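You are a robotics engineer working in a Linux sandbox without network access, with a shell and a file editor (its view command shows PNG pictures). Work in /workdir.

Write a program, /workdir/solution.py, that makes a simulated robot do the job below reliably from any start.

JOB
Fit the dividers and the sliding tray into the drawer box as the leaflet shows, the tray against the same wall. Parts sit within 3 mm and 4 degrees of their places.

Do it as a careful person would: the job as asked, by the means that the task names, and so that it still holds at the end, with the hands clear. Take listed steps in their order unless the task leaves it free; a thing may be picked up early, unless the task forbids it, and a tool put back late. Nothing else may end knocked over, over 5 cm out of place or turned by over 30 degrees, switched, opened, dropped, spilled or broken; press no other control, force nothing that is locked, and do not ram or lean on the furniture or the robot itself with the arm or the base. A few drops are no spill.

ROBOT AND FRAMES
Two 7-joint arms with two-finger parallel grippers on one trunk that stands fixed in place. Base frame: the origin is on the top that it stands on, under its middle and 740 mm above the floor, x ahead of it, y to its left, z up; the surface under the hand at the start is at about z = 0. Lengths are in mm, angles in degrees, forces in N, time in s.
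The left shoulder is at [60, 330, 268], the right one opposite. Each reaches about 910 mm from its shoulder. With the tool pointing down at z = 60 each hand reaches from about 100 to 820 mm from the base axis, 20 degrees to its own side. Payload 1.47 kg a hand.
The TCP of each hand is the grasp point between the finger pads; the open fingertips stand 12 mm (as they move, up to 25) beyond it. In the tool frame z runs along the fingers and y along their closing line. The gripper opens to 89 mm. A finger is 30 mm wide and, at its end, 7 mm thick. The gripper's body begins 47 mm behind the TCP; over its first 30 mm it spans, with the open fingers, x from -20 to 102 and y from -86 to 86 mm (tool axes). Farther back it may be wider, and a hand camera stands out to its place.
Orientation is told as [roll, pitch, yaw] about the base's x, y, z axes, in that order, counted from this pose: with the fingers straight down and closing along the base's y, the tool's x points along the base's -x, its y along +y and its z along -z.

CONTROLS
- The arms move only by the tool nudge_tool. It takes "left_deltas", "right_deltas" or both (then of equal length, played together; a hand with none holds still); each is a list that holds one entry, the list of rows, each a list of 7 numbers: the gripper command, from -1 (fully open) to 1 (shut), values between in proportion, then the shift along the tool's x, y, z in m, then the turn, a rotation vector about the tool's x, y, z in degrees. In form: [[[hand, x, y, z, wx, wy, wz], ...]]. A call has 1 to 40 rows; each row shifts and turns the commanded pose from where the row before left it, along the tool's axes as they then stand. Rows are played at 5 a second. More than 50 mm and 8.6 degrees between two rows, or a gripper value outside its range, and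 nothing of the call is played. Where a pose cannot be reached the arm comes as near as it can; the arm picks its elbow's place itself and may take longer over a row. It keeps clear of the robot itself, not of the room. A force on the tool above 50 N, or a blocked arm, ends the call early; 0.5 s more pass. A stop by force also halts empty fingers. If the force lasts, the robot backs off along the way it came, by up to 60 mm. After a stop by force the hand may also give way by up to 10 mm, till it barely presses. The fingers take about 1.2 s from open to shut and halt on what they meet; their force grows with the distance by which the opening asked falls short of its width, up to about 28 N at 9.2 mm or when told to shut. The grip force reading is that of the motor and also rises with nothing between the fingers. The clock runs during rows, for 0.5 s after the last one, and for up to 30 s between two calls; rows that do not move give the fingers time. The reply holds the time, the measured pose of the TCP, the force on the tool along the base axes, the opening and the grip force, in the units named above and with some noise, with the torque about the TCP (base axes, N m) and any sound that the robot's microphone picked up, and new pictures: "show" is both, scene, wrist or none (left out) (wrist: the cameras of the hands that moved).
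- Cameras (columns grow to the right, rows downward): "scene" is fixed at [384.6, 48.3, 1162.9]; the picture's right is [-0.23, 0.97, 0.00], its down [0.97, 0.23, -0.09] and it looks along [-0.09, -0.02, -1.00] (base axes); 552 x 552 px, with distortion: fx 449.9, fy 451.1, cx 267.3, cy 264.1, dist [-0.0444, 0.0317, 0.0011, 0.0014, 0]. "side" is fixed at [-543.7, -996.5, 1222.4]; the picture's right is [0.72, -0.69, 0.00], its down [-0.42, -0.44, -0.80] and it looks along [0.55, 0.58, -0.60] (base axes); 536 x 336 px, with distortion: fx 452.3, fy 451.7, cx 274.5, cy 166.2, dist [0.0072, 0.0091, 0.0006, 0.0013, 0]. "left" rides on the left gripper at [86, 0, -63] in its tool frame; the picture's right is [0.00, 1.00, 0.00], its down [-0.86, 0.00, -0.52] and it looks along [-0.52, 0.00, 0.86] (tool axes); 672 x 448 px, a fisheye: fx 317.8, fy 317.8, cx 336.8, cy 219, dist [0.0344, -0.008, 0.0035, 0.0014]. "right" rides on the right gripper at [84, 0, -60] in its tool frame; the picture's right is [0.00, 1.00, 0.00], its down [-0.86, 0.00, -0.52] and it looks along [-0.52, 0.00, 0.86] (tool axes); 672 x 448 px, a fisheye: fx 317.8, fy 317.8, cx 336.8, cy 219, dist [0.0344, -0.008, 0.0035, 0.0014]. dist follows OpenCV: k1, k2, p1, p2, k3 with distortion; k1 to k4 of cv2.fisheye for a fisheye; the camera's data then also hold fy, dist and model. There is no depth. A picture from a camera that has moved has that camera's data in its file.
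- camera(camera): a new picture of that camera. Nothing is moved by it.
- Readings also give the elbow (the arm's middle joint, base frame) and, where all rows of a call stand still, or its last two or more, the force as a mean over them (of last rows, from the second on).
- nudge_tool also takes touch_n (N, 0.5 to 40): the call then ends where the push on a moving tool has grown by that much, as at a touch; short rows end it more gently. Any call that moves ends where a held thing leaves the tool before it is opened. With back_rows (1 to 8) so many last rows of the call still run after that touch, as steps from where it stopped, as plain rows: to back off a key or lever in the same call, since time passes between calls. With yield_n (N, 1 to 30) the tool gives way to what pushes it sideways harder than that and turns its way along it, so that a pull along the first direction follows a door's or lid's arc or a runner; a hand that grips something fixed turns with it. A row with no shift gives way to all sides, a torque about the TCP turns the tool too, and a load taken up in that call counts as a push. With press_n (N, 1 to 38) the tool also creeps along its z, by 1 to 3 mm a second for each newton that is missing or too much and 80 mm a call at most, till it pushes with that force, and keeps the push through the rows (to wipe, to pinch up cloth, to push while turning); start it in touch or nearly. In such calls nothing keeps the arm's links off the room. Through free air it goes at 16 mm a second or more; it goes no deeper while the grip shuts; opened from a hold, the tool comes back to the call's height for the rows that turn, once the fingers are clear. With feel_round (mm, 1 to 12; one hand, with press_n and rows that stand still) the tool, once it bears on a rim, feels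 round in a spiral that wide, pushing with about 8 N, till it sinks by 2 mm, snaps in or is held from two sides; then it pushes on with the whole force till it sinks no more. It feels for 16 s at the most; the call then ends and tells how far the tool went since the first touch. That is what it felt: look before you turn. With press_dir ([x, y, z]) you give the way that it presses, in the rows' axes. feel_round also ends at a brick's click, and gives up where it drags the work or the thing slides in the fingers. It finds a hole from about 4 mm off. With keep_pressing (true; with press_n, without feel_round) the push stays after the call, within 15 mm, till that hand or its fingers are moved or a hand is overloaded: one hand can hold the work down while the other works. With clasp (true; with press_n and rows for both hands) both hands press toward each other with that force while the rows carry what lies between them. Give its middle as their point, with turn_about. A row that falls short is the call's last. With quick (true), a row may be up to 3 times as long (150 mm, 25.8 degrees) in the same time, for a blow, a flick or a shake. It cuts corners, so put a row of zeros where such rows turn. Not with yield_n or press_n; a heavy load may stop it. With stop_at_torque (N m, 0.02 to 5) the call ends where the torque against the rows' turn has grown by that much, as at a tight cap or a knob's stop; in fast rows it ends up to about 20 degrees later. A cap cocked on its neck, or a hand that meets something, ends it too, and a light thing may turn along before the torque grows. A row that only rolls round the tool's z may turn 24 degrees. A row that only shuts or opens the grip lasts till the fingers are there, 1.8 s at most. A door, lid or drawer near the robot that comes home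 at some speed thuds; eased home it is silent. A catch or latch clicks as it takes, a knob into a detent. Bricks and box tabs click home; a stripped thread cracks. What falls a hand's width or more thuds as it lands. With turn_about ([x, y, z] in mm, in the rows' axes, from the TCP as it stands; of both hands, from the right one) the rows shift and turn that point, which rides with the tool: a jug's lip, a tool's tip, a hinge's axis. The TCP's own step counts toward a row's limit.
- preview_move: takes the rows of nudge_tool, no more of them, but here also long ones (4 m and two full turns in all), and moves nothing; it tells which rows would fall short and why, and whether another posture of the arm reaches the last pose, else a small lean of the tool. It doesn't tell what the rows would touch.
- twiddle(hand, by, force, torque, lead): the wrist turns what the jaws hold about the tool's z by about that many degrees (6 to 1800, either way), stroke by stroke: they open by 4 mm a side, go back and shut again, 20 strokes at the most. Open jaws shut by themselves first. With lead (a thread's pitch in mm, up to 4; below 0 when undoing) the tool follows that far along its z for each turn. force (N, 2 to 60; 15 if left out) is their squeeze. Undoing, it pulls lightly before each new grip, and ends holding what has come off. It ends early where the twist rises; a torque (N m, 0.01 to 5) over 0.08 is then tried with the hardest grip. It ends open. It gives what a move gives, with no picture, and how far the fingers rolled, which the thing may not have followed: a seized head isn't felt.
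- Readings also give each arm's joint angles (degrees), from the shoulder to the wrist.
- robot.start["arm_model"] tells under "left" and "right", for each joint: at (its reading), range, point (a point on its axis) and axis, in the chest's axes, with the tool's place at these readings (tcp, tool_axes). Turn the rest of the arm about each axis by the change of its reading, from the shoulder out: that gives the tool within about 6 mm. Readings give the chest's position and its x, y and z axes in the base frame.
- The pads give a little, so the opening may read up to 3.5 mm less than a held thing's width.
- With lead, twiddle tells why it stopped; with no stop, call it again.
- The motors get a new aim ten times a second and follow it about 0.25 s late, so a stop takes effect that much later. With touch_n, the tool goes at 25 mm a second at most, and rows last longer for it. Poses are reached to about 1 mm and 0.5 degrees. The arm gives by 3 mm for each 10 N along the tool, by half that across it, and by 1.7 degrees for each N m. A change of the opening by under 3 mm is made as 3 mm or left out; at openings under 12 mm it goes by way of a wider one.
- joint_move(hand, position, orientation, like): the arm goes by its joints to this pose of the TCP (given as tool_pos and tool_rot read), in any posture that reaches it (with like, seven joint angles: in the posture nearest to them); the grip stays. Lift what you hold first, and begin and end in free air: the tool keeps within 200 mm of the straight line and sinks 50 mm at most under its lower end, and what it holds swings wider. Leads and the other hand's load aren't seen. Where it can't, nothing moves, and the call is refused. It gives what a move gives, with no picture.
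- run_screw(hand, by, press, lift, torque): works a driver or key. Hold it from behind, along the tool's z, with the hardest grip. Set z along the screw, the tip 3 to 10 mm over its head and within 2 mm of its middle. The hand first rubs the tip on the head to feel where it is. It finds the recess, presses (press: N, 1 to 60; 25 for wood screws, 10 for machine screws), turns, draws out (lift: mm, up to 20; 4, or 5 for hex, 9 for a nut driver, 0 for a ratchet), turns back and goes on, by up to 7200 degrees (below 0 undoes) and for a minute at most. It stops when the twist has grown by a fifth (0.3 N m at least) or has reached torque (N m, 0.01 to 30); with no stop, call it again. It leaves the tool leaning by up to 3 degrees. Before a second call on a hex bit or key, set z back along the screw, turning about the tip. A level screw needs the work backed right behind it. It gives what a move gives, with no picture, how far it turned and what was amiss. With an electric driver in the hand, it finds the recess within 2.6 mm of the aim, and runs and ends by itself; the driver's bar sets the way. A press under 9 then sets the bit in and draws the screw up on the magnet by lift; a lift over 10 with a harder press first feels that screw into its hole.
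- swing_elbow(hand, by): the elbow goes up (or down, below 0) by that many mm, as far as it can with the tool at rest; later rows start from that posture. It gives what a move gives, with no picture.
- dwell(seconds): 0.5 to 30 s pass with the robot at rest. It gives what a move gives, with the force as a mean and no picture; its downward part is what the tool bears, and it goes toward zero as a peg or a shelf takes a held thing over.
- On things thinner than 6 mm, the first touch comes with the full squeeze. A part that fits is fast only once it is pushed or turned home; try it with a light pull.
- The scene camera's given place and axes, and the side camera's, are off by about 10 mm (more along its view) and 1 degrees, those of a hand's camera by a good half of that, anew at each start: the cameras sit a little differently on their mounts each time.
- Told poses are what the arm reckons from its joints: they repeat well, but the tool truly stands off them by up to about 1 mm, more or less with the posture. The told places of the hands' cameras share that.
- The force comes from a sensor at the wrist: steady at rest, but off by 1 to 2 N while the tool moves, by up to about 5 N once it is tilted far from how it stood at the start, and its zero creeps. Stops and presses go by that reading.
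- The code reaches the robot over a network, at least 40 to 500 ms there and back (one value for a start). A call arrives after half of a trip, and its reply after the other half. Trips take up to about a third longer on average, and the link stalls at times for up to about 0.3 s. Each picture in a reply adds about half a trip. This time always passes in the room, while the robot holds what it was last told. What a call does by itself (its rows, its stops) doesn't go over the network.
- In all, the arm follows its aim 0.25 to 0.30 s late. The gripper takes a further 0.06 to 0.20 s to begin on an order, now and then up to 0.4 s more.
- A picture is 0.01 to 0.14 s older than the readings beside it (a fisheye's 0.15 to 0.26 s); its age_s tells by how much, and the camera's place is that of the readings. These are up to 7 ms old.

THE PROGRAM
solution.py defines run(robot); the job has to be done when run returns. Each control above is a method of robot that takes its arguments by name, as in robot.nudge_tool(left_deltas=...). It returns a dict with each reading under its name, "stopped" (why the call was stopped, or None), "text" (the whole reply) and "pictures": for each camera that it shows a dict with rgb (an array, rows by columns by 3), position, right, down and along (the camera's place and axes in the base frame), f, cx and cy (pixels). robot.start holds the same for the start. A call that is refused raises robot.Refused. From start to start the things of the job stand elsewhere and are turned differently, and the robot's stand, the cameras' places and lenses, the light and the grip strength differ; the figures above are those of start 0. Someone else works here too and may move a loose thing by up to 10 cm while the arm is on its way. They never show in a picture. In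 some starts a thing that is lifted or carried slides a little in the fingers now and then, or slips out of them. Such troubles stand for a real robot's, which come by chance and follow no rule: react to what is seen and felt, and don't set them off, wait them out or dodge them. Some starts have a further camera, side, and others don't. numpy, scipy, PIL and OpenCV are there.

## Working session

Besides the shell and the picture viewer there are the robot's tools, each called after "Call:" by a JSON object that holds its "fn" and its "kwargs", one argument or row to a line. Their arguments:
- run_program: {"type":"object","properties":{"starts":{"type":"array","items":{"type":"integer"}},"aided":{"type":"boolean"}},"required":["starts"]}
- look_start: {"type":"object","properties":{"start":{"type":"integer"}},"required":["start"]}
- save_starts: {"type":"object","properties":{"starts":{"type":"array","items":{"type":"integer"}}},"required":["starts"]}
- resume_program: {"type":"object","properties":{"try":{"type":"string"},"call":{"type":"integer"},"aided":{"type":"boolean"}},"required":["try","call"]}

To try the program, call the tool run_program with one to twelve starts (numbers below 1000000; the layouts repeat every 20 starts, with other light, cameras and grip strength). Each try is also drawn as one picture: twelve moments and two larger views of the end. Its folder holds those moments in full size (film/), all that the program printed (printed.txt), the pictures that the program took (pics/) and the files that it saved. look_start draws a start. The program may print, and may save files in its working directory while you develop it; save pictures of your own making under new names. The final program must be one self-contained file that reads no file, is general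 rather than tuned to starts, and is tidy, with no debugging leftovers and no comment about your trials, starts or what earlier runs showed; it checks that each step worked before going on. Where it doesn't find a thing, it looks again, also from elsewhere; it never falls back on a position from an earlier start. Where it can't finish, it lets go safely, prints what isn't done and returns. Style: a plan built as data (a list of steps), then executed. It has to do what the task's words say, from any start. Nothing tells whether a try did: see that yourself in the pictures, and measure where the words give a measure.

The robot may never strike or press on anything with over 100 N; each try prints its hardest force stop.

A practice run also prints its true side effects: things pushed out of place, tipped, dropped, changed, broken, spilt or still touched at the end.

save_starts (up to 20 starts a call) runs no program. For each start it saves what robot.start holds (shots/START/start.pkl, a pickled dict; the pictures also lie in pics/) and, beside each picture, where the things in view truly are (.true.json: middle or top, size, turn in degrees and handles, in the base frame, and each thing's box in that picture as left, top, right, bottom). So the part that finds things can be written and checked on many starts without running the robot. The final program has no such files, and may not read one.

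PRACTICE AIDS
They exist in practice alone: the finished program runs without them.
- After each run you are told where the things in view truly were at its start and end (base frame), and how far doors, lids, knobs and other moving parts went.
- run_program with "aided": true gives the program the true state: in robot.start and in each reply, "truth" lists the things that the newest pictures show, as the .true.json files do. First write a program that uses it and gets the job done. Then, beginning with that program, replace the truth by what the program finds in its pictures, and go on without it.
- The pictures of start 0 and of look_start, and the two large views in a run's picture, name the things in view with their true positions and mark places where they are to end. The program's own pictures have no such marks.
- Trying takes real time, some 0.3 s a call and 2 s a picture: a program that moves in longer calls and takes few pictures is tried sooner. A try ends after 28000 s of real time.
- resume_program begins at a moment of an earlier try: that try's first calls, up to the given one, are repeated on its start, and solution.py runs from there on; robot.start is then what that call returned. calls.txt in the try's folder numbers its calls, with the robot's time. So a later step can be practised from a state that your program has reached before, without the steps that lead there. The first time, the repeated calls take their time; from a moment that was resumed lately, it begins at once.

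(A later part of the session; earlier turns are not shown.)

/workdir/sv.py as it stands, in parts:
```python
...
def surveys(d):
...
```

```bash
cd /workdir; grep -B4 -A1 "TROUBLE the right hand was stopped" runs/022_start164/log.txt runs/022_start171/log.txt -h | cut -c1-260; grep -E "^(LOOSE|DRAG|taken|grip G)" runs/022_start164/log.txt | tail -n 16 | cut -c1-170; tail -n 6 runs/022_start164/log.txt | cut -c1-220;  grep -B2 "where it was" runs/022_start166/log.txt runs/022_start172/log.txt -h | cut -c1-200
```

```text
  . r [324.29  58.38 167.2    0.     0.   270.15] err [  46.51 -145.18   -0.8    -0.1    -0.2   -35.05] f [ 0.3  0.2 -0.5] [-0.03  0.04  0.02] gap 0.00 t 729.00 PIC stopped in row 9 (right hand): the held thing left the tool; the commanded pose is now the hear
TROUBLE the part slipped out of the fingers
  . r [370.8 -86.8 274.   -0.1  -0.2 235.1] err [-0.9 -0.   0.3  0.   0.2 -0.1] f [ 0.2  1.  -0.1] [-0.15  0.03  0.01] gap 0.00 t 730.40  
  . r [ 444.11 -216.51  274.      0.      0.    180.16] err [-31.31  56.11   0.4    0.2    0.1   23.64] f [-0.2  0.7 -0.1] [-0.11 -0.03  0.01] gap 0.00 t 733.90  left the tool (practice)
TROUBLE the right hand was stopped
  . r [ 444.11 -216.51  274.      0.      0.    180.16] err [ 0.39 -0.19  0.   -0.2  -0.2  -0.06] f [ 0.2  0.6 -0.3] [-0.1   0.05  0.01] gap 0.00 t 735.70 PIC 
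--
  . r [ 395.34 -187.72  114.13    0.      0.    102.06] err [ 0.16 -0.58 -0.13  0.1   0.1   0.14] f [ 0.3  0.1 -0.3] [-0.03  0.06  0.  ] gap 0.00 t 944.30  
  . r [ 395.34 -187.72   54.13    0.      0.    102.06] err [ 0.26 -0.48  0.07  0.    0.1   0.14] f [ 0.3 -0.1  0. ] [0.01 0.05 0.01] gap 0.00 t 947.90  
  . r [ 395.47 -187.96   24.17    0.      0.05  102.13] err [ 0.23  0.06 17.93 -0.1   0.05  0.07] f [0.4 0.2 0.7] [-0.05  0.07  0.01] gap 0.00 t 950.00  stopped in row 6 (right hand): the force on the tool changed by as much as was asked; the 
  . r [ 401.55 -215.28   40.6    -0.1     0.1   102.2 ] err [-2.15 23.78  1.6   0.3   0.    0.  ] f [ 0.5 -0.1  0.1] [0.01 0.08 0.01] gap 0.00 t 952.30  stopped in row 4 (right hand): the force on the tool passed its limit at 50 N (the reading
TROUBLE the right hand was stopped
  . r [ 399.4 -191.5  274.     0.2    0.1  102.2] err [-0.2 -1.   0.2 -0.2 -0.1  0. ] f [ 0.5  0.  -0.1] [-0.01  0.09  0.  ] gap 0.00 t 954.50  
taken top [-0.06  0.12  0.34  0.38  0.26  0.09] 7.90
LOOSE 0.87 [ 382.65 -179.69   15.02   92.01    0.25 -167.88] lean 92.01 err [ 0.79 -0.34  0.55] 12.00 90
DRAG [ 385.76 -194.24   44.08    0.      0.    102.12] (array([  3.15, -14.67,   0.  ,   0.  ,   0.  ,   0.  ]), array([  3.15, -14.67,   0.  ,   0.  ,   0.  ,   0.  ]))
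LOOSE 0.87 [ 383.92 -180.95   15.11   91.87    0.6  -168.25] lean 91.87 err [ 0.97 -0.63  0.6 ] 11.00 90
DRAG [ 386.92 -195.54   44.09    0.      0.    101.75] (array([  3.06, -14.69,   0.  ,   0.  ,   0.  ,   0.  ]), array([  3.06, -14.69,   0.  ,   0.  ,   0.  ,   0.  ]))
LOOSE 0.87 [ 386.03 -181.52   15.2    92.42    0.8  -168.57] lean 92.42 err [ 0.99 -0.21  0.83] 11.00 90
DRAG [ 388.92 -196.09   44.46    0.      0.    101.43] (array([  2.97, -14.7 ,   0.  ,   0.  ,   0.  ,   0.  ]), array([  2.97, -14.7 ,   0.  ,   0.  ,   0.  ,   0.  ]))
LOOSE 0.86 [ 392.31 -211.97   16.02   87.7    -0.56   11.37] lean 87.70 err [ 0.36 -0.28  0.42] 11.00 90
DRAG [ 389.31 -197.16   44.02    0.      0.    101.37] (array([  2.96, -14.71,   0.  ,   0.  ,   0.  ,   0.  ]), array([  2.96, -14.71,   0.  ,   0.  ,   0.  ,   0.  ]))
LOOSE 0.86 [ 388.97 -184.27   14.83   92.39    0.24 -168.89] lean 92.39 err [0.86 0.02 0.45] 11.00 90
DRAG [ 391.82 -198.86   44.08    0.      0.    101.11] (array([  2.89, -14.72,   0.  ,   0.  ,   0.  ,   0.  ]), array([  2.89, -14.72,   0.  ,   0.  ,   0.  ,   0.  ]))
LOOSE 0.87 [ 394.55 -218.64   16.15   87.52   -0.39   11.29] lean 87.52 err [0.62 0.06 0.5 ] 11.00 90
DRAG [ 391.58 -203.82   44.15    0.      0.    101.29] (array([  2.94, -14.71,   0.  ,   0.  ,   0.  ,   0.  ]), array([  2.94, -14.71,   0.  ,   0.  ,   0.  ,   0.  ]))
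LOOSE 0.87 [ 397.06 -228.43   16.32   87.5    -0.24   10.81] lean 87.50 err [ 0.25 -0.7   0.67] 11.00 90
grip Grip(side='edges', hand=array([ 411.12, -209.53,   37.25,    2.5 ,    0.24, -169.19]), hold=array([ 17.44,  15.  , -21.52, -90.  ,   0.  ,   0.  ]), thickness=30.0, 
taken edges [-0.56  0.22  0.84  0.4   0.17  0.28] 30.10
  . r [ 411.46 -209.51   37.62    2.7     0.32  191.01] err [ 0.24 -0.09  0.48  0.2   0.08  0.09] f [-0.5  2.1 -0.2] [-0.3  -0.03  0.  ] gap 30.10 t 1169.80  
taken edges [-0.56  0.22  0.84  0.4   0.17  0.28] 30.10
  . r [ 411.58 -209.56   87.86    2.8     0.36  191.05] err [ -0.28   0.86 -27.16   0.1    0.14   0.05] f [-0.2  1.9 -0.3] [-0.3  -0.03  0.01] gap 0.00 t 1171.20  stopped in row 5 (right hand): the held thing left the to
TROUBLE the part slipped out of the fingers
  . r [ 411.3 -208.7  300.     2.9    0.5  191.1] err [-0.2 -0.7 -0.2  0.   0.1  0. ] f [-0.6  2.2 -0.3] [-0.35 -0.08  0.01] gap 0.00 t 1173.20  
  . r [ 330. -460.  300.    0.    0.  180.] err [-0.5 -0.2 -0.1 -0.1  0.1  0. ] f [-0.7  2.2 -0.2] [-0.33 -0.09  0.02] gap 0.00 t 1175.50  
  . r [427.08 154.23 209.     0.     0.   180.15] err [ 0.22 -0.13  0.   -0.1  -0.2   0.05] f [0.3 0.2 0.1] [-0.06  0.04  0.01] gap 19.60 t 725.30 PIC 
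host box [383.32  24.21 103.94   0.     0.     0.01] 1.00 0.53 [ 0.9   0.1  -0.06  0.    0.   -0.14]
TROUBLE the box is not where it was
--
  . r [ 393.29 -316.91  103.      0.      0.    179.88] err [ 0.21 -0.29  0.    0.    0.1  -0.08] f [0.1 0.2 0.1] [-0.04  0.02 -0.01] gap 21.90 t 439.80 PIC 
close [ 370.78 -269.05   47.44    0.      0.    177.59] 0.06 0.00 [ 0.04  0.8  -0.56  0.    0.   -2.29]
TROUBLE the sliding tray is no longer where it was
```

```bash
cd /workdir; python3 - <<'E'
from sv import *
def first(run,step,k=0): return [s for s in surveys('runs/022_start%d'%run) if s['step']==step][k]
rows=[]
for run,step,k,ids in ((172,7,0,(1,2,4)),(173,7,3,(0,1,3)),(169,7,0,(0,1,3)),(165,7,1,(1,2,4))):
    s=first(run,step,k); print(run,s['line'][:140])
    rows.append(np.hstack([cv2.imread(s['pics'][i][0])[0:380,86:586] for i in ids]))
cv2.imwrite('tmp/a.png',np.vstack(rows))
E
grep -B3 -A12 "is no longer" runs/022_start172/log.txt | grep -v "^  \." | cut -c1-120
```

```text
172 loose 0.39 [ 296.25 -134.8    70.15   89.62    0.44   -0.95] lean 89.62 err [-27.51 -86.8    3.06] -15.00 90

173 LOOSE 0.51 [ 551.85 -452.41   27.73   -0.32    0.5    88.56] lean 0.59 err [ 110.93 -138.54  -14.27] 0.00 0

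169 loose 0.43 [325.82 115.15 103.52 -85.85   2.31 -90.87] lean 85.85 err [-12.14   3.42  17.43] 90.00 0

165 LOOSE 0.63 [371.1  -54.74  51.28  85.96  35.19  -6.16] lean 86.70 err [1.1  0.2  0.42] -6.00 93

close [ 370.78 -269.05   47.44    0.      0.    177.59] 0.06 0.00 [ 0.04  0.8  -0.56  0.    0.   -2.29]
TROUBLE the sliding tray is no longer where it was
    sliding tray [ 315.11 -254.48   47.57    0.      0.     -0.74] 0.94 0.71 True False
    sliding tray [ 382.89 -255.33   47.42    0.      0.     -0.73] 0.64 0.04 True True
    sliding tray [ 420.6  -351.72   47.69    0.      0.     -0.57] 0.29 0.24 True False
    tray divider [ 441.38 -363.02   42.14    0.      0.     -0.21] 1.00 0.75 True False
    tray divider [ 371.45 -402.79   42.21    0.      0.     -0.24] 1.00 0.75 True False
    tray divider [ 300.86 -362.85   41.55    0.      0.     -0.31] 1.00 0.67 True False
    tray divider [ 385.49 -206.74   46.26    0.      0.     -0.76] 0.77 0.50 False False
    tray divider [ 365.85 -206.29   45.54    0.      0.     -0.38] 0.80 0.42 False False
    tray divider [ 321.4  -205.71   45.83    0.      0.     -1.39] 0.87 0.22 False False
```

View /workdir/tmp/a.png

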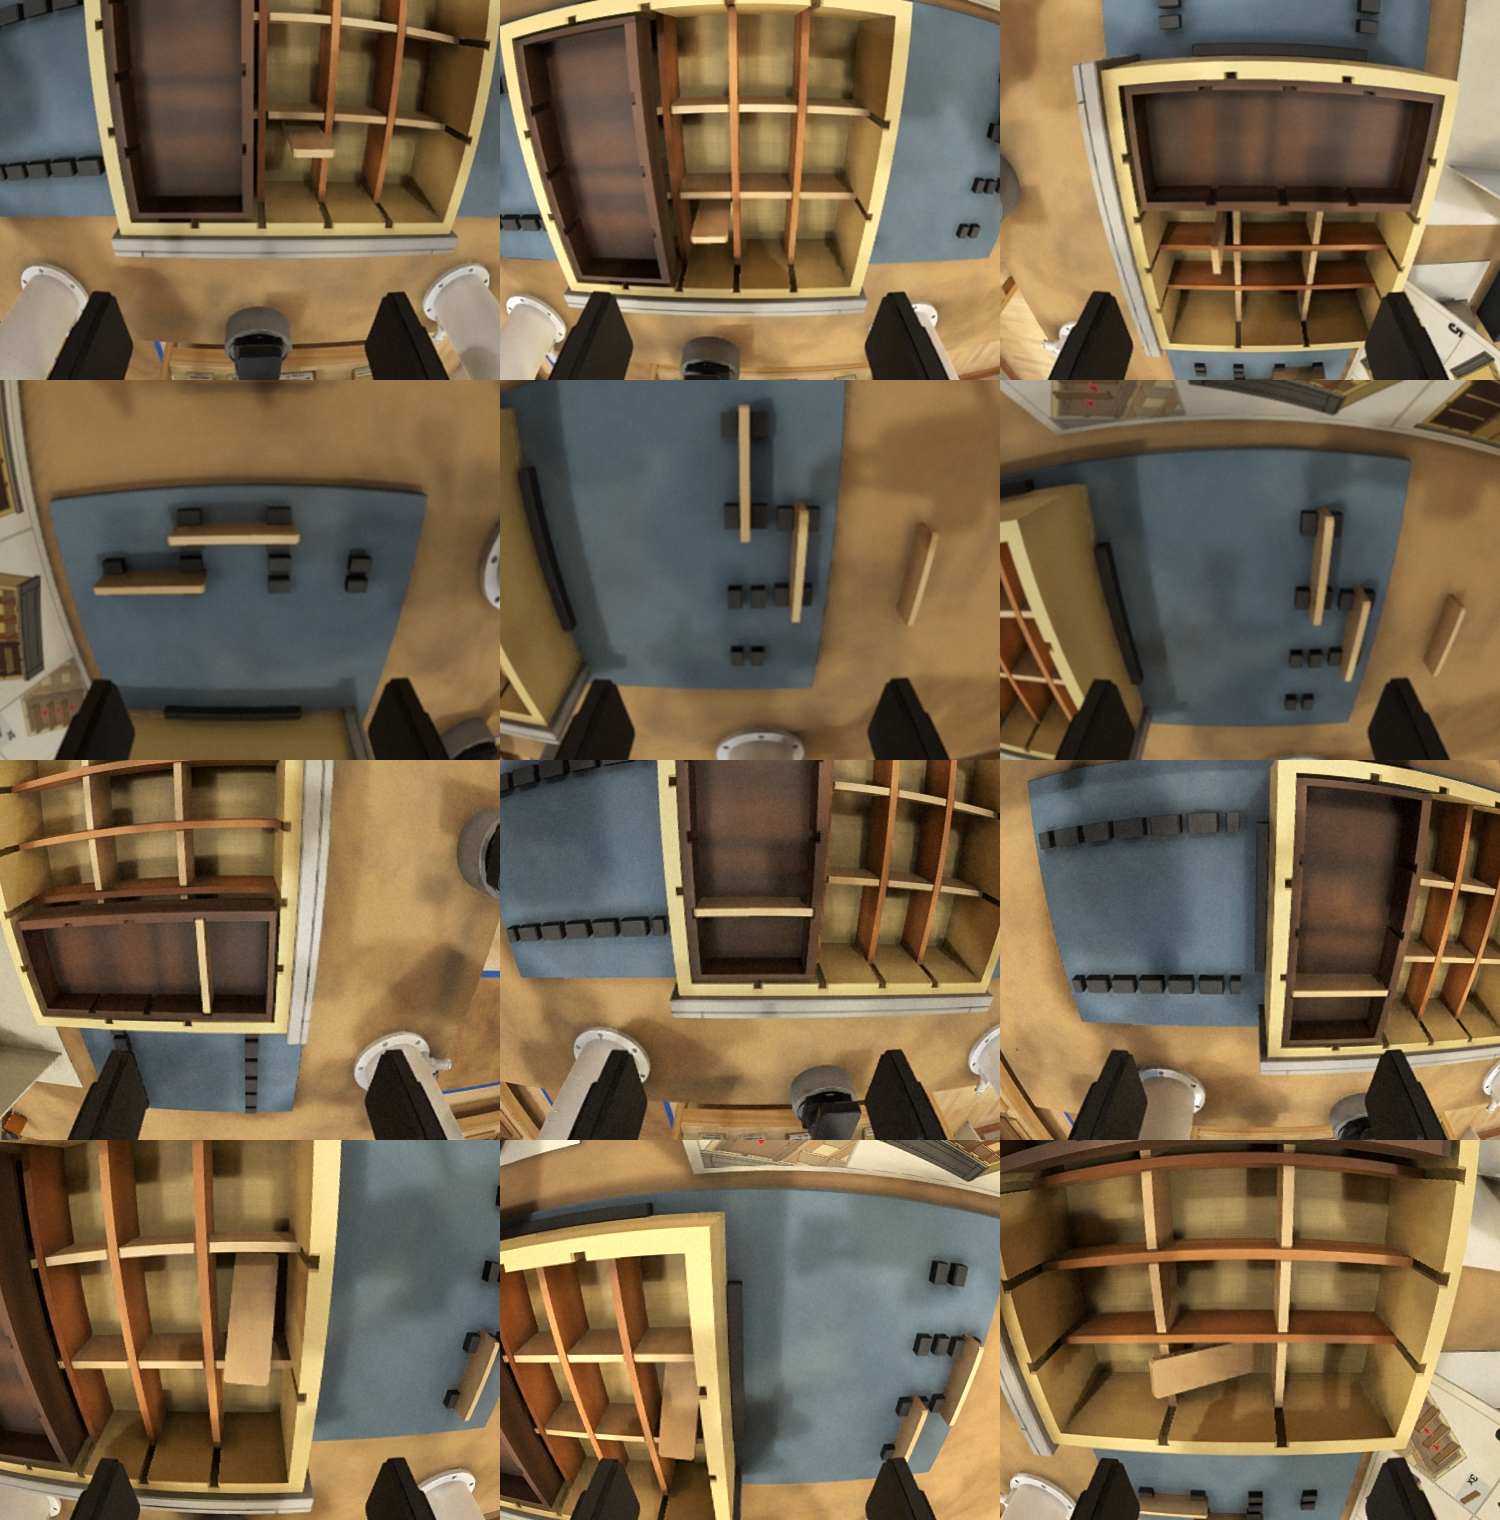

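```bash
cd /workdir && ls && wc -l src/*.py && cat build.py && cat src/a_head.py src/b_geom.py
```

```text
base.py
build.py
dd.py
ds.py
ds8.py
ex
exp.py
f1.py
f2.py
f3.py
f4.py
f5.py
f6.py
f7.py
f8.py
fit0.py
lib.py
mont.py
pics
proto_aided.py
runs
shots
solution.py
src
src_011
src_012
src_013
src_014
src_016
start0
summ.py
sv.py
t1.py
t10.py
t11.py
t2.py
t3.py
t4.py
t5.py
t6.py
t7.py
t8.py
t9.py
tmp
vt.py
   54 src/a_head.py
  140 src/b_geom.py
  182 src/c_vision.py
  202 src/d_loose.py
   84 src/e_grips.py
  128 src/f_arm.py
  498 src/g_job.py
   54 src/z_dev.py
 1342 total
import sys,glob
final='final' in sys.argv
out=''
for f in sorted(glob.glob('/workdir/src/[a-y]_*.py'))+([] if final else ['/workdir/src/z_dev.py']):
    out+=''.join(l for l in open(f) if not (final and l.rstrip().endswith('#dev')))
open('/workdir/solution.py','w').write(out.rstrip()+'\n')
compile(out,'solution.py','exec'); print(len(out.split('\n')),'lines')
"""Fit the dividers and the sliding tray into the drawer box, as the leaflet shows.

Lengths are in mm, angles in degrees. A pose is [x, y, z, roll, pitch, yaw] in the base frame: of
a hand's TCP, or of the middle of a thing's top. A part's own x runs along its length; a hand's own
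x points away from its camera, its y along the closing line and its z from the fingers to the wrist.
"""
from collections import namedtuple
from itertools import product

import cv2
import numpy as np
from scipy.ndimage import gaussian_filter, map_coordinates
from scipy.spatial.transform import Rotation

# ---------------------------------------------------------------- the kit and the plan

BOARD_TOP = 12.0
BOX_DEPTH, BOX_WIDTH, BOX_WALL, BOX_HEIGHT, BOX_FLOOR = 240.0, 280.0, 12.0, 92.0, 8.0
LONG_GROOVES = (-40.0, 40.0)
CROSS_GROOVES = (-84.0, -28.0, 28.0, 84.0)
TRAY_GROOVES = (-58.5, 0.0, 58.5)
TRAY_SIDE, TRAY_END, TRAY_FLOOR = 8.0, 5.0, 5.0

# stir: how far a part may be rubbed along its length; touch: the push (N) it takes without turning in the grip
Part = namedtuple("Part", "name length width height stir touch", defaults=(0, 0))
LONG = Part("long divider", 288.0, 6.0, 45.0, 2.1, 2.4)
CROSS = Part("cross divider", 248.0, 6.0, 45.0, 2.1, 2.6)
TRAY = Part("sliding tray", 234.0, 104.0, 36.0, 3.0, 3.0)
SHORT = Part("tray divider", 93.0, 6.0, 30.0, 1.8, 4.0)
BOX = Part("box", BOX_DEPTH + 2 * BOX_WALL, BOX_WIDTH + 2 * BOX_WALL, BOX_HEIGHT)
WALLS = {BOX: (BOX_WALL, BOX_WALL, BOX_FLOOR), TRAY: (TRAY_END, TRAY_SIDE, TRAY_FLOOR)}

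# What stands fixed round the box, each with the middle of its top as seen from the middle of the rim.
FIXTURES = [
    (BOX, (0, 0, 0)),
    (Part("drawer front", 20, 320, 100), (-142, 0, 8)),
    (Part("board", 320, 820, BOARD_TOP), (-10, 0, -BOX_HEIGHT)),
    (Part("table", 900, 1500, 30), (0, 0, -BOX_HEIGHT - BOARD_TOP)),
    (Part("leaflets", 150, 1500, 270), (265, 0, 166)),
]

# The leaflet's steps. A place is (x, y, yaw) in the host: the box's x points to its back and its
# y to its left wall, as seen from the drawer front.
Step = namedtuple("Step", "action part host place")
TRAY_STEP = Step("install", TRAY, "box", (0.0, (BOX_WIDTH - TRAY.width) / 2, 0.0))
PLAN = [
    *[Step("install", LONG, "box", (x, 0.0, 90.0)) for x in LONG_GROOVES],
    *[Step("install", CROSS, "box", (0.0, y, 0.0)) for y in CROSS_GROOVES],
    TRAY_STEP,
    *[Step("install", SHORT, "tray", (x, 0.0, 90.0)) for x in TRAY_GROOVES],
    TRAY_STEP._replace(action="align"),
]
ATTEMPTS, OFFERS = 10, 2


# ---------------------------------------------------------------- geometry

UP = np.array([0.0, 0.0, 1.0])


def axes(angles):
    return Rotation.from_euler("xyz", angles, degrees=True).as_matrix()


def turn(vector):
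    return Rotation.from_rotvec(vector, degrees=True).as_matrix()


def pose_of(x=0.0, y=0.0, z=0.0, roll=0.0, pitch=0.0, yaw=0.0):
    return np.array([x, y, z, roll, pitch, yaw], float)


def to_base(pose, points):
    return np.asarray(points, float) @ axes(pose[3:]).T + pose[:3]


def to_local(pose, points):
    return (np.asarray(points, float) - pose[:3]) @ axes(pose[3:])


def angles_of(matrix):
    return Rotation.from_matrix(matrix).as_euler("xyz", degrees=True)


def compose(pose, local):
    return np.concatenate([to_base(pose, local[:3]), angles_of(axes(pose[3:]) @ axes(local[3:]))])


def relative(frame, pose):
    return np.concatenate([to_local(frame, pose[:3]), angles_of(axes(frame[3:]).T @ axes(pose[3:]))])


def inverse(pose):
    return relative(pose, pose_of())


def fold(angle, period=360.0):
    return (angle + period / 2) % period - period / 2


def at_height(pose, z):
    return pose + pose_of(z=z - pose[2])


def lean(pose):
    """How far a pose's own z is from straight up."""
    return np.degrees(np.arccos(np.clip(axes(pose[3:])[2, 2], -1, 1)))


def block(part, margin=0.0):
    """A part's body as slices along its length: the four corners of each."""
    half = part.width / 2 + margin
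    return np.array([[(x, y, z) for y in (-half, half) for z in (margin, -part.height - margin)]
                     for x in np.linspace(-1, 1, 13) * (part.length / 2 + margin)])


def unit(vectors):
    return vectors / np.maximum(np.linalg.norm(vectors, axis=-1, keepdims=True), 1e-9)


def bricks(part, pose):
    """A part or the box as solid bricks, each its middle's pose and its half size."""
    half = np.array([part.length, part.width, part.height]) / 2
    middle = compose(pose, pose_of(z=-half[2]))
    if part not in WALLS:
        return [(middle, half)]
    found = []
    for axis, sign in ((0, 1), (0, -1), (1, 1), (1, -1), (2, -1)):
        along = np.arange(3) == axis
        found.append((compose(middle, pose_of(*along * sign * (half - WALLS[part][axis] / 2))),
                      np.where(along, WALLS[part][axis] / 2, half)))
    return found


def clearance(points, world):
    """How far each point is from the nearest brick; below 0 inside one."""
    return np.min([(np.abs(to_local(middle, points)) - half).max(-1) for middle, half in world], 0)


class Outline:
    """Points on a thing's top edges, each with its edge's direction, brighter side and name."""

    def __init__(self, edges, spacing=4.0):
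        rows, names = [], []
        for name, a, b, bright in edges:
            a, b, bright = (np.array([*v, 0.0][:3], float) for v in (a, b, bright))
            length = np.linalg.norm(b - a)
            count = max(3, int(length / spacing))
            rows += [(a + (b - a) * (i + 0.5) / count, (b - a) / length, bright) for i in range(count)]
            names += [name] * count
        self.points, self.along, self.bright = (np.array(column) for column in zip(*rows))
        self.names = np.array(names)


def spans(half, gaps, margin=6.0):
    """The stretches from -half to half that keep clear of the gaps."""
    cuts = [-half] + [gap + side * margin for gap in gaps for side in (-1, 1)] + [half]
    return list(zip(cuts[::2], cuts[1::2]))


def box_outline():
    x, y, edges = BOX_DEPTH / 2, BOX_WIDTH / 2, []
    for s in (1, -1):
        edges += [("end", (s * x, a), (s * x, b), (s, 0)) for a, b in spans(y - 4, CROSS_GROOVES)]
        edges += [("side", (a, s * y), (b, s * y), (0, s)) for a, b in spans(x - 4, LONG_GROOVES)]
        edges += [("side", (4 - x, s * (y + BOX_WALL)), (x + 6, s * (y + BOX_WALL)), (0, -s))]
    return Outline(edges + [("end", (x + BOX_WALL, -y), (x + BOX_WALL, y), (-1, 0))], 5.0)


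def tray_outline(outside):
    x, y, edges = TRAY.length / 2, TRAY.width / 2, []
    xi, yi = x - TRAY_END, y - TRAY_SIDE
    for s in (1, -1):
        edges += [("side", (a, s * yi), (b, s * yi), (0, s)) for a, b in spans(xi - 3, TRAY_GROOVES)]
        edges += [("end", (s * xi, 3 - yi), (s * xi, yi - 3), (s, 0))]
        if outside:
            edges += [("side", (2 - x, s * y), (x - 2, s * y), (0, -s)),
                      ("end", (s * x, 2 - y), (s * x, y - 2), (-s, 0))]
    return Outline(edges)


def divider_outline(part):
    x, y, edges = part.length / 2, part.width / 2, []
    for s in (1, -1):
        edges += [("side", (a, s * y), (b, s * y), (0, -s))
                  for a, b in spans(x - 2, CROSS_GROOVES if part is LONG else ())]
        edges += [("end", (s * x, -y / 2), (s * x, y / 2), (-s, 0))]
    return Outline(edges)


BOX_RIM = box_outline()
TRAY_INSIDE = tray_outline(outside=False)
OUTLINES = {TRAY: tray_outline(outside=True), **{p: divider_outline(p) for p in (LONG, CROSS, SHORT)}}
```

```bash
cd /workdir && cat src/c_vision.py src/d_loose.py
```

```text
# ---------------------------------------------------------------- vision

MOUNT_DOUBT = np.array([6.0, 6.0, 10.0, 0.6, 0.6, 0.6])
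Fit = namedtuple("Fit", "pose side end")


def fingertip(gap):
    """How far the fingertips stand beyond the TCP."""
    return 25.0 - 13.0 * (gap / 89.0) ** 2


class View:
    """A hand camera's picture; mount is the shared correction of that camera's told place."""

    def __init__(self, picture, mount, hand, gap):
        self.picture, self.mount = picture, mount
        u, _, vt = np.linalg.svd(np.stack([picture[k] for k in ("right", "down", "along")], 1))
        self.told_axes, self.told_place = u @ vt, np.array(picture["position"], float)
        self.rgb = gaussian_filter(picture["rgb"].astype(np.float32), (0.6, 0.6, 0))
        tone = np.maximum(picture["rgb"] @ np.float32([0.9, 0.2, -0.3]), 0)
        self.light = gaussian_filter(tone ** 3, 0.6)  # edges are blurred evenly in light, not in tone
        self.tone = np.cbrt(self.light)
        self.clear = self._clear_of_hand(hand, gap)

    def _clear_of_hand(self, hand, gap):
        rows, columns = self.tone.shape
        clear = np.zeros((rows, columns), np.uint8)
        cv2.circle(clear, (round(self.picture["cx"]), round(self.picture["cy"])), 335, 1, -1)
        tip = -fingertip(gap) - 1
        profile = [(-1, tip), (10, tip), (17, -8), (22, 18), (-1, 44), (40 - gap / 4, 44)]
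        for s in (1, -1):
            finger = np.array([(x, s * (gap / 2 + y), z) for y, z in profile for x in (-18, 18)])
            hull = cv2.convexHull(self.project(to_base(hand, finger)).astype(np.int32))
            cv2.fillConvexPoly(clear, hull, 0)
        clear[rows - 45:] = 0
        clear = cv2.erode(clear, np.ones((9, 9), np.uint8))
        clear[:3] = clear[:, :3] = clear[:, -3:] = 0
        return clear

    def hide(self, part, pose):
        """Leave out what a part at this pose covers."""
        slices = self.project(to_base(pose, block(part, 2.0))).astype(np.int32)
        for pair in zip(slices, slices[1:]):
            cv2.fillConvexPoly(self.clear, cv2.convexHull(np.concatenate(pair)), 0)
        return self

    def place(self):
        return self.told_place + self.told_axes @ self.mount[:3]

    def project(self, points):
        local = (points - self.place()) @ (self.told_axes @ turn(self.mount[3:]))
        radius = np.maximum(np.hypot(local[..., 0], local[..., 1]), 1e-9)
        angle = np.arctan2(radius, local[..., 2])
        scale = angle * np.polyval([*self.picture["dist"][::-1], 1.0], angle ** 2) / radius
        focal, middle = ([self.picture[k] for k in pair] for pair in (("f", "fy"), ("cx", "cy")))
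        return local[..., :2] * scale[..., None] * focal + middle

    def shows(self, pixels):
        top = np.array(self.clear.shape[::-1]) - 1
        index = np.clip(np.round(pixels), 0, top).astype(int)
        return self.clear[index[..., 1], index[..., 0]] > 0

    def colours(self, points):
        pixels = self.project(points)
        index = np.round(pixels[self.shows(pixels)]).astype(int)
        return self.rgb[index[:, 1], index[:, 0]]

    def find_edges(self, outline, pose, reach):
        """Per outline point: the best dark-to-bright step within reach (px), its normal, and
        whether the point is in view and a step was found."""
        pixels = self.project(to_base(pose, outline.points))
        along = self.project(to_base(pose, outline.points + outline.along)) - pixels
        along /= np.linalg.norm(along, axis=1, keepdims=True)
        normal = along[:, ::-1] * [-1, 1]
        bright = self.project(to_base(pose, outline.points + outline.bright)) - pixels
        normal *= np.sign((normal * bright).sum(1, keepdims=True))
        steps = np.arange(-reach - 1, reach + 1.01, 0.25)
        probe = pixels[:, None] + steps[:, None] * normal[:, None]
        light = sum(map_coordinates(self.light, (probe + k * along[:, None]).T[::-1], order=1, mode="nearest").T
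                    for k in (-1, 0, 1)) / 3
        tone, each = np.cbrt(light), np.arange(len(pixels))
        contrast, slope = tone[:, 4:] - tone[:, :-4], light[:, 4:] - light[:, :-4]
        close = np.abs(np.arange(slope.shape[1]) - contrast.argmax(1)[:, None] - 2) <= 4
        peak = np.where(close, slope, -np.inf).argmax(1)
        inner = np.clip(peak, 2, slope.shape[1] - 3)
        before, top, after = (slope[each, inner + k] for k in (-2, 0, 2))
        offset = steps[inner + 2] + np.clip((before - after) / np.minimum(before - 2 * top + after, -1e-6) / 4, -0.5, 0.5)
        seen = self.shows(pixels)
        found = seen & (peak == inner) & (contrast[each, inner] > 1.5 + 0.012 * tone[each, inner])
        return pixels + offset[:, None] * normal, normal, seen, found


def misses(view, outline, pose, edges):
    target, normal, _, found = edges
    return ((view.project(to_base(pose, outline.points[found])) - target[found]) * normal[found]).sum(1)


def agreement(views, outline, pose, within=1.0):
    """The share of the side points and of the end points in view that lie on a real edge."""
    seen, hit = [], []
    for view in views:
        edges = view.find_edges(outline, pose, 3)
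        near = edges[3].copy()
        near[edges[3]] = np.abs(misses(view, outline, pose, edges)) < within
        seen.append(edges[2])
        hit.append(near)
    seen, hit = np.sum(seen, 0), np.sum(hit, 0)
    return [hit[outline.names == name].sum() / max(seen[outline.names == name].sum(), 2) for name in ("side", "end")]


def hue(views, outline, pose):
    """Green over red on the top that an outline bounds: lower for dark wood than for pale wood."""
    colours = np.concatenate([view.colours(to_base(pose, outline.points + 3 * outline.bright)) for view in views])
    return np.median((colours[:, 1] + 1) / (colours[:, 0] + 1)) if len(colours) else np.nan


def fit(views, outline, pose, doubt=(9, 9, 0, 0, 0, 5), reaches=(8, 5, 3, 2), sightings=None):
    """Lay an outline on the edges in the views; the pose may change about as much as its doubt allows.
    With sightings (the pose as each view alone tells it) the camera's mount is corrected as well."""
    mount = views[0].mount
    values, prior = np.concatenate([pose, mount]), np.concatenate([pose, np.zeros(6)])
    doubt = np.concatenate([doubt, MOUNT_DOUBT * bool(sightings)])
    free = np.flatnonzero(doubt)

    def residuals(trial):
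        mount[:] = trial[6:]
        return np.concatenate([misses(view, outline, trial[:6], e) for view, e in zip(views, edges)])

    for reach in reaches:
        if sightings:
            edges = [view.find_edges(outline, seen, 2) for view, seen in zip(views, sightings)]
        else:
            edges = [view.find_edges(outline, values[:6], reach) for view in views]
        slopes = np.stack([(residuals(values + 0.01 * np.eye(12)[i]) - residuals(values)) / 0.01 for i in free], 1)
        for scale in np.geomspace(reach, max(0.3, reach / 8), 6):
            miss = residuals(values)
            weighted = slopes.T / (scale ** 2 + miss ** 2) / 8
            values[free] -= np.linalg.solve(weighted @ slopes + np.diag(doubt[free] ** -2.0),
                                            weighted @ miss + (values - prior)[free] / doubt[free] ** 2)
        mount[:], sightings = values[6:], None
    return Fit(values[:6], *agreement(views, outline, values[:6]))


def search(views, outline, centre, reach, yaws, count=1, cell=1.5, blur=1.0):
    """The best level poses of an outline at the height of centre, within reach (x, y) of it."""
    margin = int(np.linalg.norm(outline.points, axis=1).max() / cell) + 2
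    xs, ys = (centre[k] + cell * np.arange(-int(reach[k] / cell) - margin, int(reach[k] / cell) + margin + 1) for k in (0, 1))
    grid = np.stack(np.broadcast_arrays(xs[:, None], ys[None], centre[2]), -1)
    field, cover = 0.0, 0.0
    for view in views:
        pixels = view.project(grid).astype(np.float32)
        flat = np.log(cv2.remap(view.tone, pixels[..., 0], pixels[..., 1], cv2.INTER_LINEAR) + 25)
        slope = np.stack(np.gradient(gaussian_filter(flat, blur / cell), cell), -1)
        shown = view.shows(pixels)[..., None]
        field = field + shown * slope / (np.linalg.norm(slope, axis=-1, keepdims=True) + 0.06 / blur)
        cover = cover + shown
    field = (field / np.maximum(cover, 1)).astype(np.float32)
    weights = sum(share * (outline.names == name) / (outline.names == name).sum() for name, share in (("side", 0.7), ("end", 0.3)))
    best, best_yaw = -1.0, 0.0
    for yaw in yaws:
        rot = axes([0, 0, yaw])
        cells = np.round(outline.points @ rot.T / cell).astype(int) + margin
        template = np.zeros((2 * margin + 1, 2 * margin + 1, 2), np.float32)
        np.add.at(template, (cells[:, 0], cells[:, 1]), (outline.bright @ rot.T)[:, :2] * weights[:, None])
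        score = cv2.matchTemplate(field, template, cv2.TM_CCORR)
        best, best_yaw = np.maximum(best, score), np.where(score > best, yaw, best_yaw)
    poses = []
    for _ in range(count):
        i, j = np.unravel_index(best.argmax(), best.shape)
        poses.append(np.array([xs[i + margin], ys[j + margin], centre[2], 0.0, 0.0, best_yaw[i, j]]))
        local = np.abs(to_local(poses[-1], grid[margin:-margin, margin:-margin]))
        best[(local[..., 0] < margin * cell / 2) & (local[..., 1] < 5)] = -1
    return poses


def locate(views, outline, centre, reach, yaws, doubt, rises=(0,), count=1, cell=1.5, blur=1.5):
    """Fits that start from the best places of a search at some heights, the most convincing first."""
    fits = [fit(views, outline, pose, doubt) for rise in rises
            for pose in search(views, outline, centre[:3] + rise * UP, reach, yaws, count, cell, blur)]
    return sorted(fits, key=lambda f: -(f.side + f.end / 2))


# ---------------------------------------------------------------- vision for parts in any attitude

class Solid:
    """Points on all edges of a part, each with its edge's direction and the normals of its two faces."""

    def __init__(self, part):
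        x, y, h, edges = part.length / 2, part.width / 2, part.height, []
        ex, ey, ez = np.eye(3)
        slots, slotted = {LONG: (CROSS_GROOVES, 0.0), CROSS: (LONG_GROOVES, -h)}.get(part, ((), None))
        for s in (1, -1):
            for z, up in ((0.0, ez), (-h, -ez)):
                edges += [((a, s * y, z), (b, s * y, z), s * ey, up) for a, b in spans(x, slots if z == slotted else (), 4)]
                edges += [((s * x, -y, z), (s * x, y, z), s * ex, up)]
            edges += [((k * x, s * y, 0), (k * x, s * y, -h), s * ey, k * ex) for k in (1, -1)]
            edges += [((at + k, s * y, slotted), (at + k, s * y, -h / 2), s * ey, s * ey) for at in slots for k in (-3.3, 3.3)]
            if part is TRAY:
                xi, yi = x - TRAY_END, y - TRAY_SIDE
                edges += [((-xi, s * yi, 0), (xi, s * yi, 0), ez, ez), ((s * xi, -yi, 0), (s * xi, yi, 0), ez, ez)]
        rows = []
        for a, b, *faces in edges:
            way = np.subtract(b, a, dtype=float)
            length = np.linalg.norm(way)
            count = int(np.ceil(length / (part.length / 14 if way[0] else max(h, part.width) / 6)))
            rows += [(a + way * (i + 0.5) / count, way / length, *faces) for i in range(count)]
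        self.points, self.along, *self.faces = (np.float32(column) for column in zip(*rows))
        self.lengthwise = self.along[:, 0] != 0


class Chart:
    """A view redrawn as if its camera looked straight down, so that straight edges are straight."""
    CELL, HALF, BINS = 0.6, 270.0, 16
    LAYERS = np.float32([[1, 0, -2.5], [0, 0, 2.5], [0, 1, 0]])  # red, blue, and green against red

    def __init__(self, view, centre, world):
        self.eye, self.corner = np.float32(view.place()), np.float32([*centre[:2] - self.HALF, 50])
        steps = np.arange(self.CELL, 2 * self.HALF, 3 * self.CELL)
        grid = self.corner + np.stack(np.broadcast_arrays(steps[None], steps[:, None], 0.0), -1)
        pixels = np.float32(view.project(grid))
        self.cover = np.float32(np.where(view.shows(pixels), self._known_heights(grid, world), np.inf)).repeat(3, 0).repeat(3, 1)
        self.rgb = cv2.remap(view.rgb, cv2.resize(pixels, None, fx=3, fy=3), None, cv2.INTER_CUBIC).clip(0, 255)
        finder = cv2.createLineSegmentDetector(cv2.LSD_REFINE_ADV, scale=0.7, quant=1.0)
        layers = (self.rgb @ self.LAYERS + np.float32([0, 0, 190])).clip(0, 255).astype(np.uint8)
        ends = np.concatenate([finder.detect(layer)[0] for layer in cv2.split(layers)]).reshape(-1, 2, 2) + 0.2
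        self.rgb = self.rgb.round().astype(np.uint8)
        way = ends[:, 1] - ends[:, 0]
        self.rays = np.concatenate([ends * self.CELL, np.zeros((len(ends), 2, 1))], -1) + self.corner - self.eye
        self.lengths = np.linalg.norm(way, axis=1) * self.CELL * (self.cover[self.cells(self.eye + self.rays.mean(1))] < np.inf)
        heading = np.arctan2(way[:, 1], way[:, 0]) * self.BINS / np.pi
        self.distance = np.empty((self.BINS, *self.cover.shape), np.uint8)  # to an edge of each heading, in 0.1 mm
        for k in range(self.BINS):
            drawn = np.ones(self.cover.shape, np.uint8)
            cv2.polylines(drawn, np.int32(ends[np.abs(fold(heading - k, self.BINS)) < 0.9] * 16), False, 0, shift=4)
            self.distance[k] = cv2.convertScaleAbs(cv2.distanceTransform(drawn, cv2.DIST_L2, 3), alpha=10 * self.CELL)

    def _known_heights(self, grid, world):
        """The heights at which the rays through the grid first meet something that is known to be there."""
        rays, heights = grid - self.eye + 1e-6, np.full(grid.shape[:2], -4.0)
        for middle, half in world:
            sides = (np.multiply.outer((1, -1), half + 1.5) - to_local(middle, self.eye))[:, None, None] / (rays @ axes(middle[3:]))
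            enter, leave = sides.min(0).max(-1), sides.max(0).min(-1)
            height = self.eye[2] + enter * rays[..., 2] - 4 * (middle[2] + half[2] < 25)
            heights = np.where(enter < leave, np.maximum(heights, height), heights)
        return heights

    def cells(self, points):
        rays = points - self.eye
        spots = (self.eye[:2] - self.corner[:2] + rays[..., :2] * ((self.corner[2] - self.eye[2]) / np.minimum(rays[..., 2:], -1))) / self.CELL
        index = np.clip(spots + 0.5, 0, len(self.cover) - 1).astype(np.int32)
        return index[..., 1], index[..., 0]

    def support(self, points, along, blur):
        """How well edges through these points lie on edges of the picture, and whether they are in view."""
        cells, rays = self.cells(points), points - self.eye
        way = along[..., :2] - rays[..., :2] * (along[..., 2:] / np.minimum(rays[..., 2:], -1))
        heading = np.round(np.arctan2(way[..., 1], way[..., 0]) * (self.BINS / np.pi)).astype(np.int32) % self.BINS
        return 1 / (1 + (self.distance[(heading, *cells)] * np.float32(0.1 / blur)) ** 2), points[..., 2] > self.cover[cells]


def straight_edges(charts, shortest, longest):
    """Both ends of the straight edges in space that the charts agree on, the best first."""
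    rays, found, weights = [chart.rays[chart.lengths > shortest] for chart in charts], [], []
    for i, j in zip(*np.triu_indices(len(charts), 1)):
        planes = [unit(np.cross(rays[k][:, 0], rays[k][:, 1])) for k in (i, j)]
        base = charts[j].eye - charts[i].eye
        with np.errstate(all="ignore"):
            first = rays[i][:, None] * ((planes[1] @ base)[:, None] / np.einsum("aek,bk->abe", rays[i], planes[1]))[..., None]
            second = base + rays[j] * (-(planes[0] @ base)[:, None, None] / np.einsum("bek,ak->abe", rays[j], planes[0]))[..., None]
            along = unit(first[:, :, 1] - first[:, :, 0])
            ranges = np.sort([np.einsum("abek,abk->abe", ends - first[:, :, :1], along) for ends in (first, second)])
            low, high = ranges[..., 0].max(0), ranges[..., 1].min(0)
            ends = charts[i].eye + first[:, :, :1] + np.stack([low, high], -1)[..., None] * along[:, :, None]
            ends = ends[(high - low > shortest) & (high - low < longest) & (np.abs(planes[0] @ planes[1].T) < 0.99)
                        & (np.abs(along[..., 2]) < 0.93) & (np.abs(ends[..., 2] - 80) < 85).all(-1)]
        for some in np.array_split(np.float32(ends), 8):
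            way = some[:, 1:] - some[:, :1]
            points = some[:, :1] + np.linspace(0, 1, 12, dtype=np.float32)[:, None] * way
            votes = sum(np.prod(chart.support(points, way, 1.0), 0).mean(1) for chart in charts)
            found.append(some[votes > 1.6])
            weights.append((votes * np.linalg.norm(way[:, 0], axis=1) ** 0.3)[votes > 1.6])
    ends, kept = np.concatenate(found, dtype=float)[np.argsort(-np.concatenate(weights))], []
    while len(ends) and len(kept) < 250:
        kept.append(ends[0])
        way, offsets = ends[0, 1] - ends[0, 0], ends - ends[0].mean(0)
        ends = ends[(np.linalg.norm(np.cross(offsets, unit(way)), axis=-1).max(1) > 3)
                    | (np.abs(offsets.mean(1) @ unit(way)) > np.linalg.norm(way) / 2)]
    return np.array(kept).reshape(-1, 2, 3)


def backing(charts, solid, turns, places, blur, stretch=1.0):
    """For poses of a solid: the share of its lengthwise and of its other edges in view that the charts show."""
    turns, places, local = np.float32(turns), np.float32(places), solid.points * np.float32([stretch, 1, 1])
    points, along = local @ turns.transpose(0, 2, 1) + places[:, None], solid.along @ turns.transpose(0, 2, 1)
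    hit, seen = 0.0, 0.0
    for chart in charts:
        eye = ((chart.eye - places)[:, None] @ turns)[:, 0]
        facing = np.maximum(*(eye @ face.T - (local * face).sum(1) for face in solid.faces)) > 0
        support, shown = chart.support(points, along, blur)
        hit, seen = hit + support * (shown & facing), seen + facing * (0.3 + 0.7 * shown)
    return [hit[:, kind].sum(1) / seen[:, kind].sum(1) for kind in (solid.lengthwise, ~solid.lengthwise)]


def woodenness(charts, part, pose):
    """The share of a part's broad faces in view that look like one plain piece of wood."""
    grid = np.array([(x, 0, z) for x in np.linspace(-0.43, 0.43, 12) * part.length for z in np.linspace(-0.8, -0.2, 5) * part.height])
    colours = []
    for chart in charts:
        eye = to_local(pose, chart.eye)
        points = to_base(pose, grid + (0, np.sign(eye[1]) * part.width / 2, 0))
        cells = chart.cells(points)
        seen = (points[:, 2] > chart.cover[cells]) & (abs(eye[1]) - part.width / 2 > 0.2 * np.linalg.norm(eye))
        colours.append(np.log(chart.rgb[cells][seen] + 8.0))
    colours = np.concatenate(colours)
    if len(colours) < 20:
        return 0.0
    usual = np.median(colours, 0)
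    odd = np.abs(np.diff(colours - usual) @ [[2, 1], [-1, 1]] / (0.12, 0.3)).max(1) > 1
    return np.mean(~odd & (colours[:, 0] > colours[:, 2] + 0.2) & (np.abs(colours - usual)[:, 0] < 0.45))


def polish(charts, solid, pose):
    """Shake a pose by less and less, keeping what fits the charts best."""
    rot, place = axes(pose[3:]), pose[:3]
    rng, size = np.random.default_rng(0), np.ptp(solid.points, axis=0)
    middle, spread = solid.points.mean(0), np.array([1, 1, 1, 115 / size[1:].max(), 115 / size[0], 115 / size[0]])
    for blur in np.geomspace(3, 0.5, 16):
        shakes = rng.normal(size=(120, 6)) * spread * blur * rng.uniform(0, 0.9, (120, 1))
        turns = rot @ turn(shakes[:, 3:])
        places = place + rot @ middle - turns @ middle + shakes[:, :3]
        score = np.sqrt(np.prod(backing(charts, solid, turns, places, blur), 0))
        best = shakes[np.argsort(-score)[:6]].mean(0)
        rot, place = rot @ turn(best[3:]), place + rot @ (middle - turn(best[3:]) @ middle) + best[:3]
    return np.sqrt(np.prod(backing(charts, solid, [rot], [place], 1.0))), np.concatenate([place, angles_of(rot)])


def guesses(charts, solid, part):
    """Scores and poses of a part laid along each of the charts' straight edges."""
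    half = np.array([0, part.width / 2, part.height / 2])
    rolls = turn(np.arange(0, 360, 150 / max(part.width, part.height))[:, None] * (1, 0, 0))
    corners, rolls = np.concatenate([rolls @ (half * (0, s, 1)) for s in (1, -1)]), np.concatenate([rolls, rolls])
    for a, b in straight_edges(charts, 30, part.length + 15):
        length, along = np.linalg.norm(b - a), unit(b - a)
        side = unit(np.cross(UP, along))
        frame = np.stack([along, side, np.cross(along, side)], 1)
        turns, middles = frame @ rolls, (a + b) / 2 + corners @ frame.T
        score = backing(charts, solid, turns, middles + turns[..., 2] * half[2], 1.5, length / part.length)[0]
        score[middles[:, 2] - np.abs(turns[:, 2]) @ half < -5] = 0
        reach = abs(part.length - length) / 2 + 4
        for _ in range(3):
            k = score.argmax()
            shifts = np.tile(middles[k] + np.arange(-reach, reach, 2.5)[:, None] * along, (2, 1))
            flips = np.repeat([turns[k], turns[k] * (1, -1, -1)], len(shifts) // 2, 0)
            if part in (SHORT, TRAY):  # a tray divider has no top, and the tray is taken to lie open
                flips[flips[:, 2, 2] < (0 if part is SHORT else -0.3)] *= (1, -1, -1)
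            places = shifts + flips[..., 2] * half[2]
            whole = np.prod(backing(charts, solid, flips, places, 2.0), 0)
            yield whole.max(), np.concatenate([places[whole.argmax()], angles_of(flips[whole.argmax()])])
            score[np.linalg.norm(middles - middles[k], axis=1) < 5] = 0


def middle_of(part, pose):
    return to_base(pose, -part.height / 2 * UP)


def stands_at(charts, part, pose):
    return backing(charts, Solid(part), [axes(pose[3:])], [pose[:3]], 1.5)[0][0] > 0.65


def find_loose(charts, part, world):
    """The score and pose of the likeliest part of a kind, in any attitude, that is not in the known world."""
    solid, tried, best = Solid(part), [], (0.0, None)
    for _, pose in sorted(guesses(charts, solid, part), key=lambda guess: -guess[0]):
        buried = np.mean(clearance(to_base(pose, block(part, -2.9)), world) < 0)
        if buried < 0.3 and all(np.linalg.norm(middle_of(part, pose) - middle) > 4 for middle in tried):
            tried.append(middle_of(part, pose))
            score, pose = polish(charts, solid, pose)
            score *= 1 - np.mean(clearance(to_base(pose, block(part, -2.9)), world) < 0)
            score *= 1 if part is TRAY else min(1, 0.4 + woodenness(charts, part, pose))
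            best = max(best, (score, pose), key=lambda pair: pair[0])
        if len(tried) == 16:
            break
    return best
```

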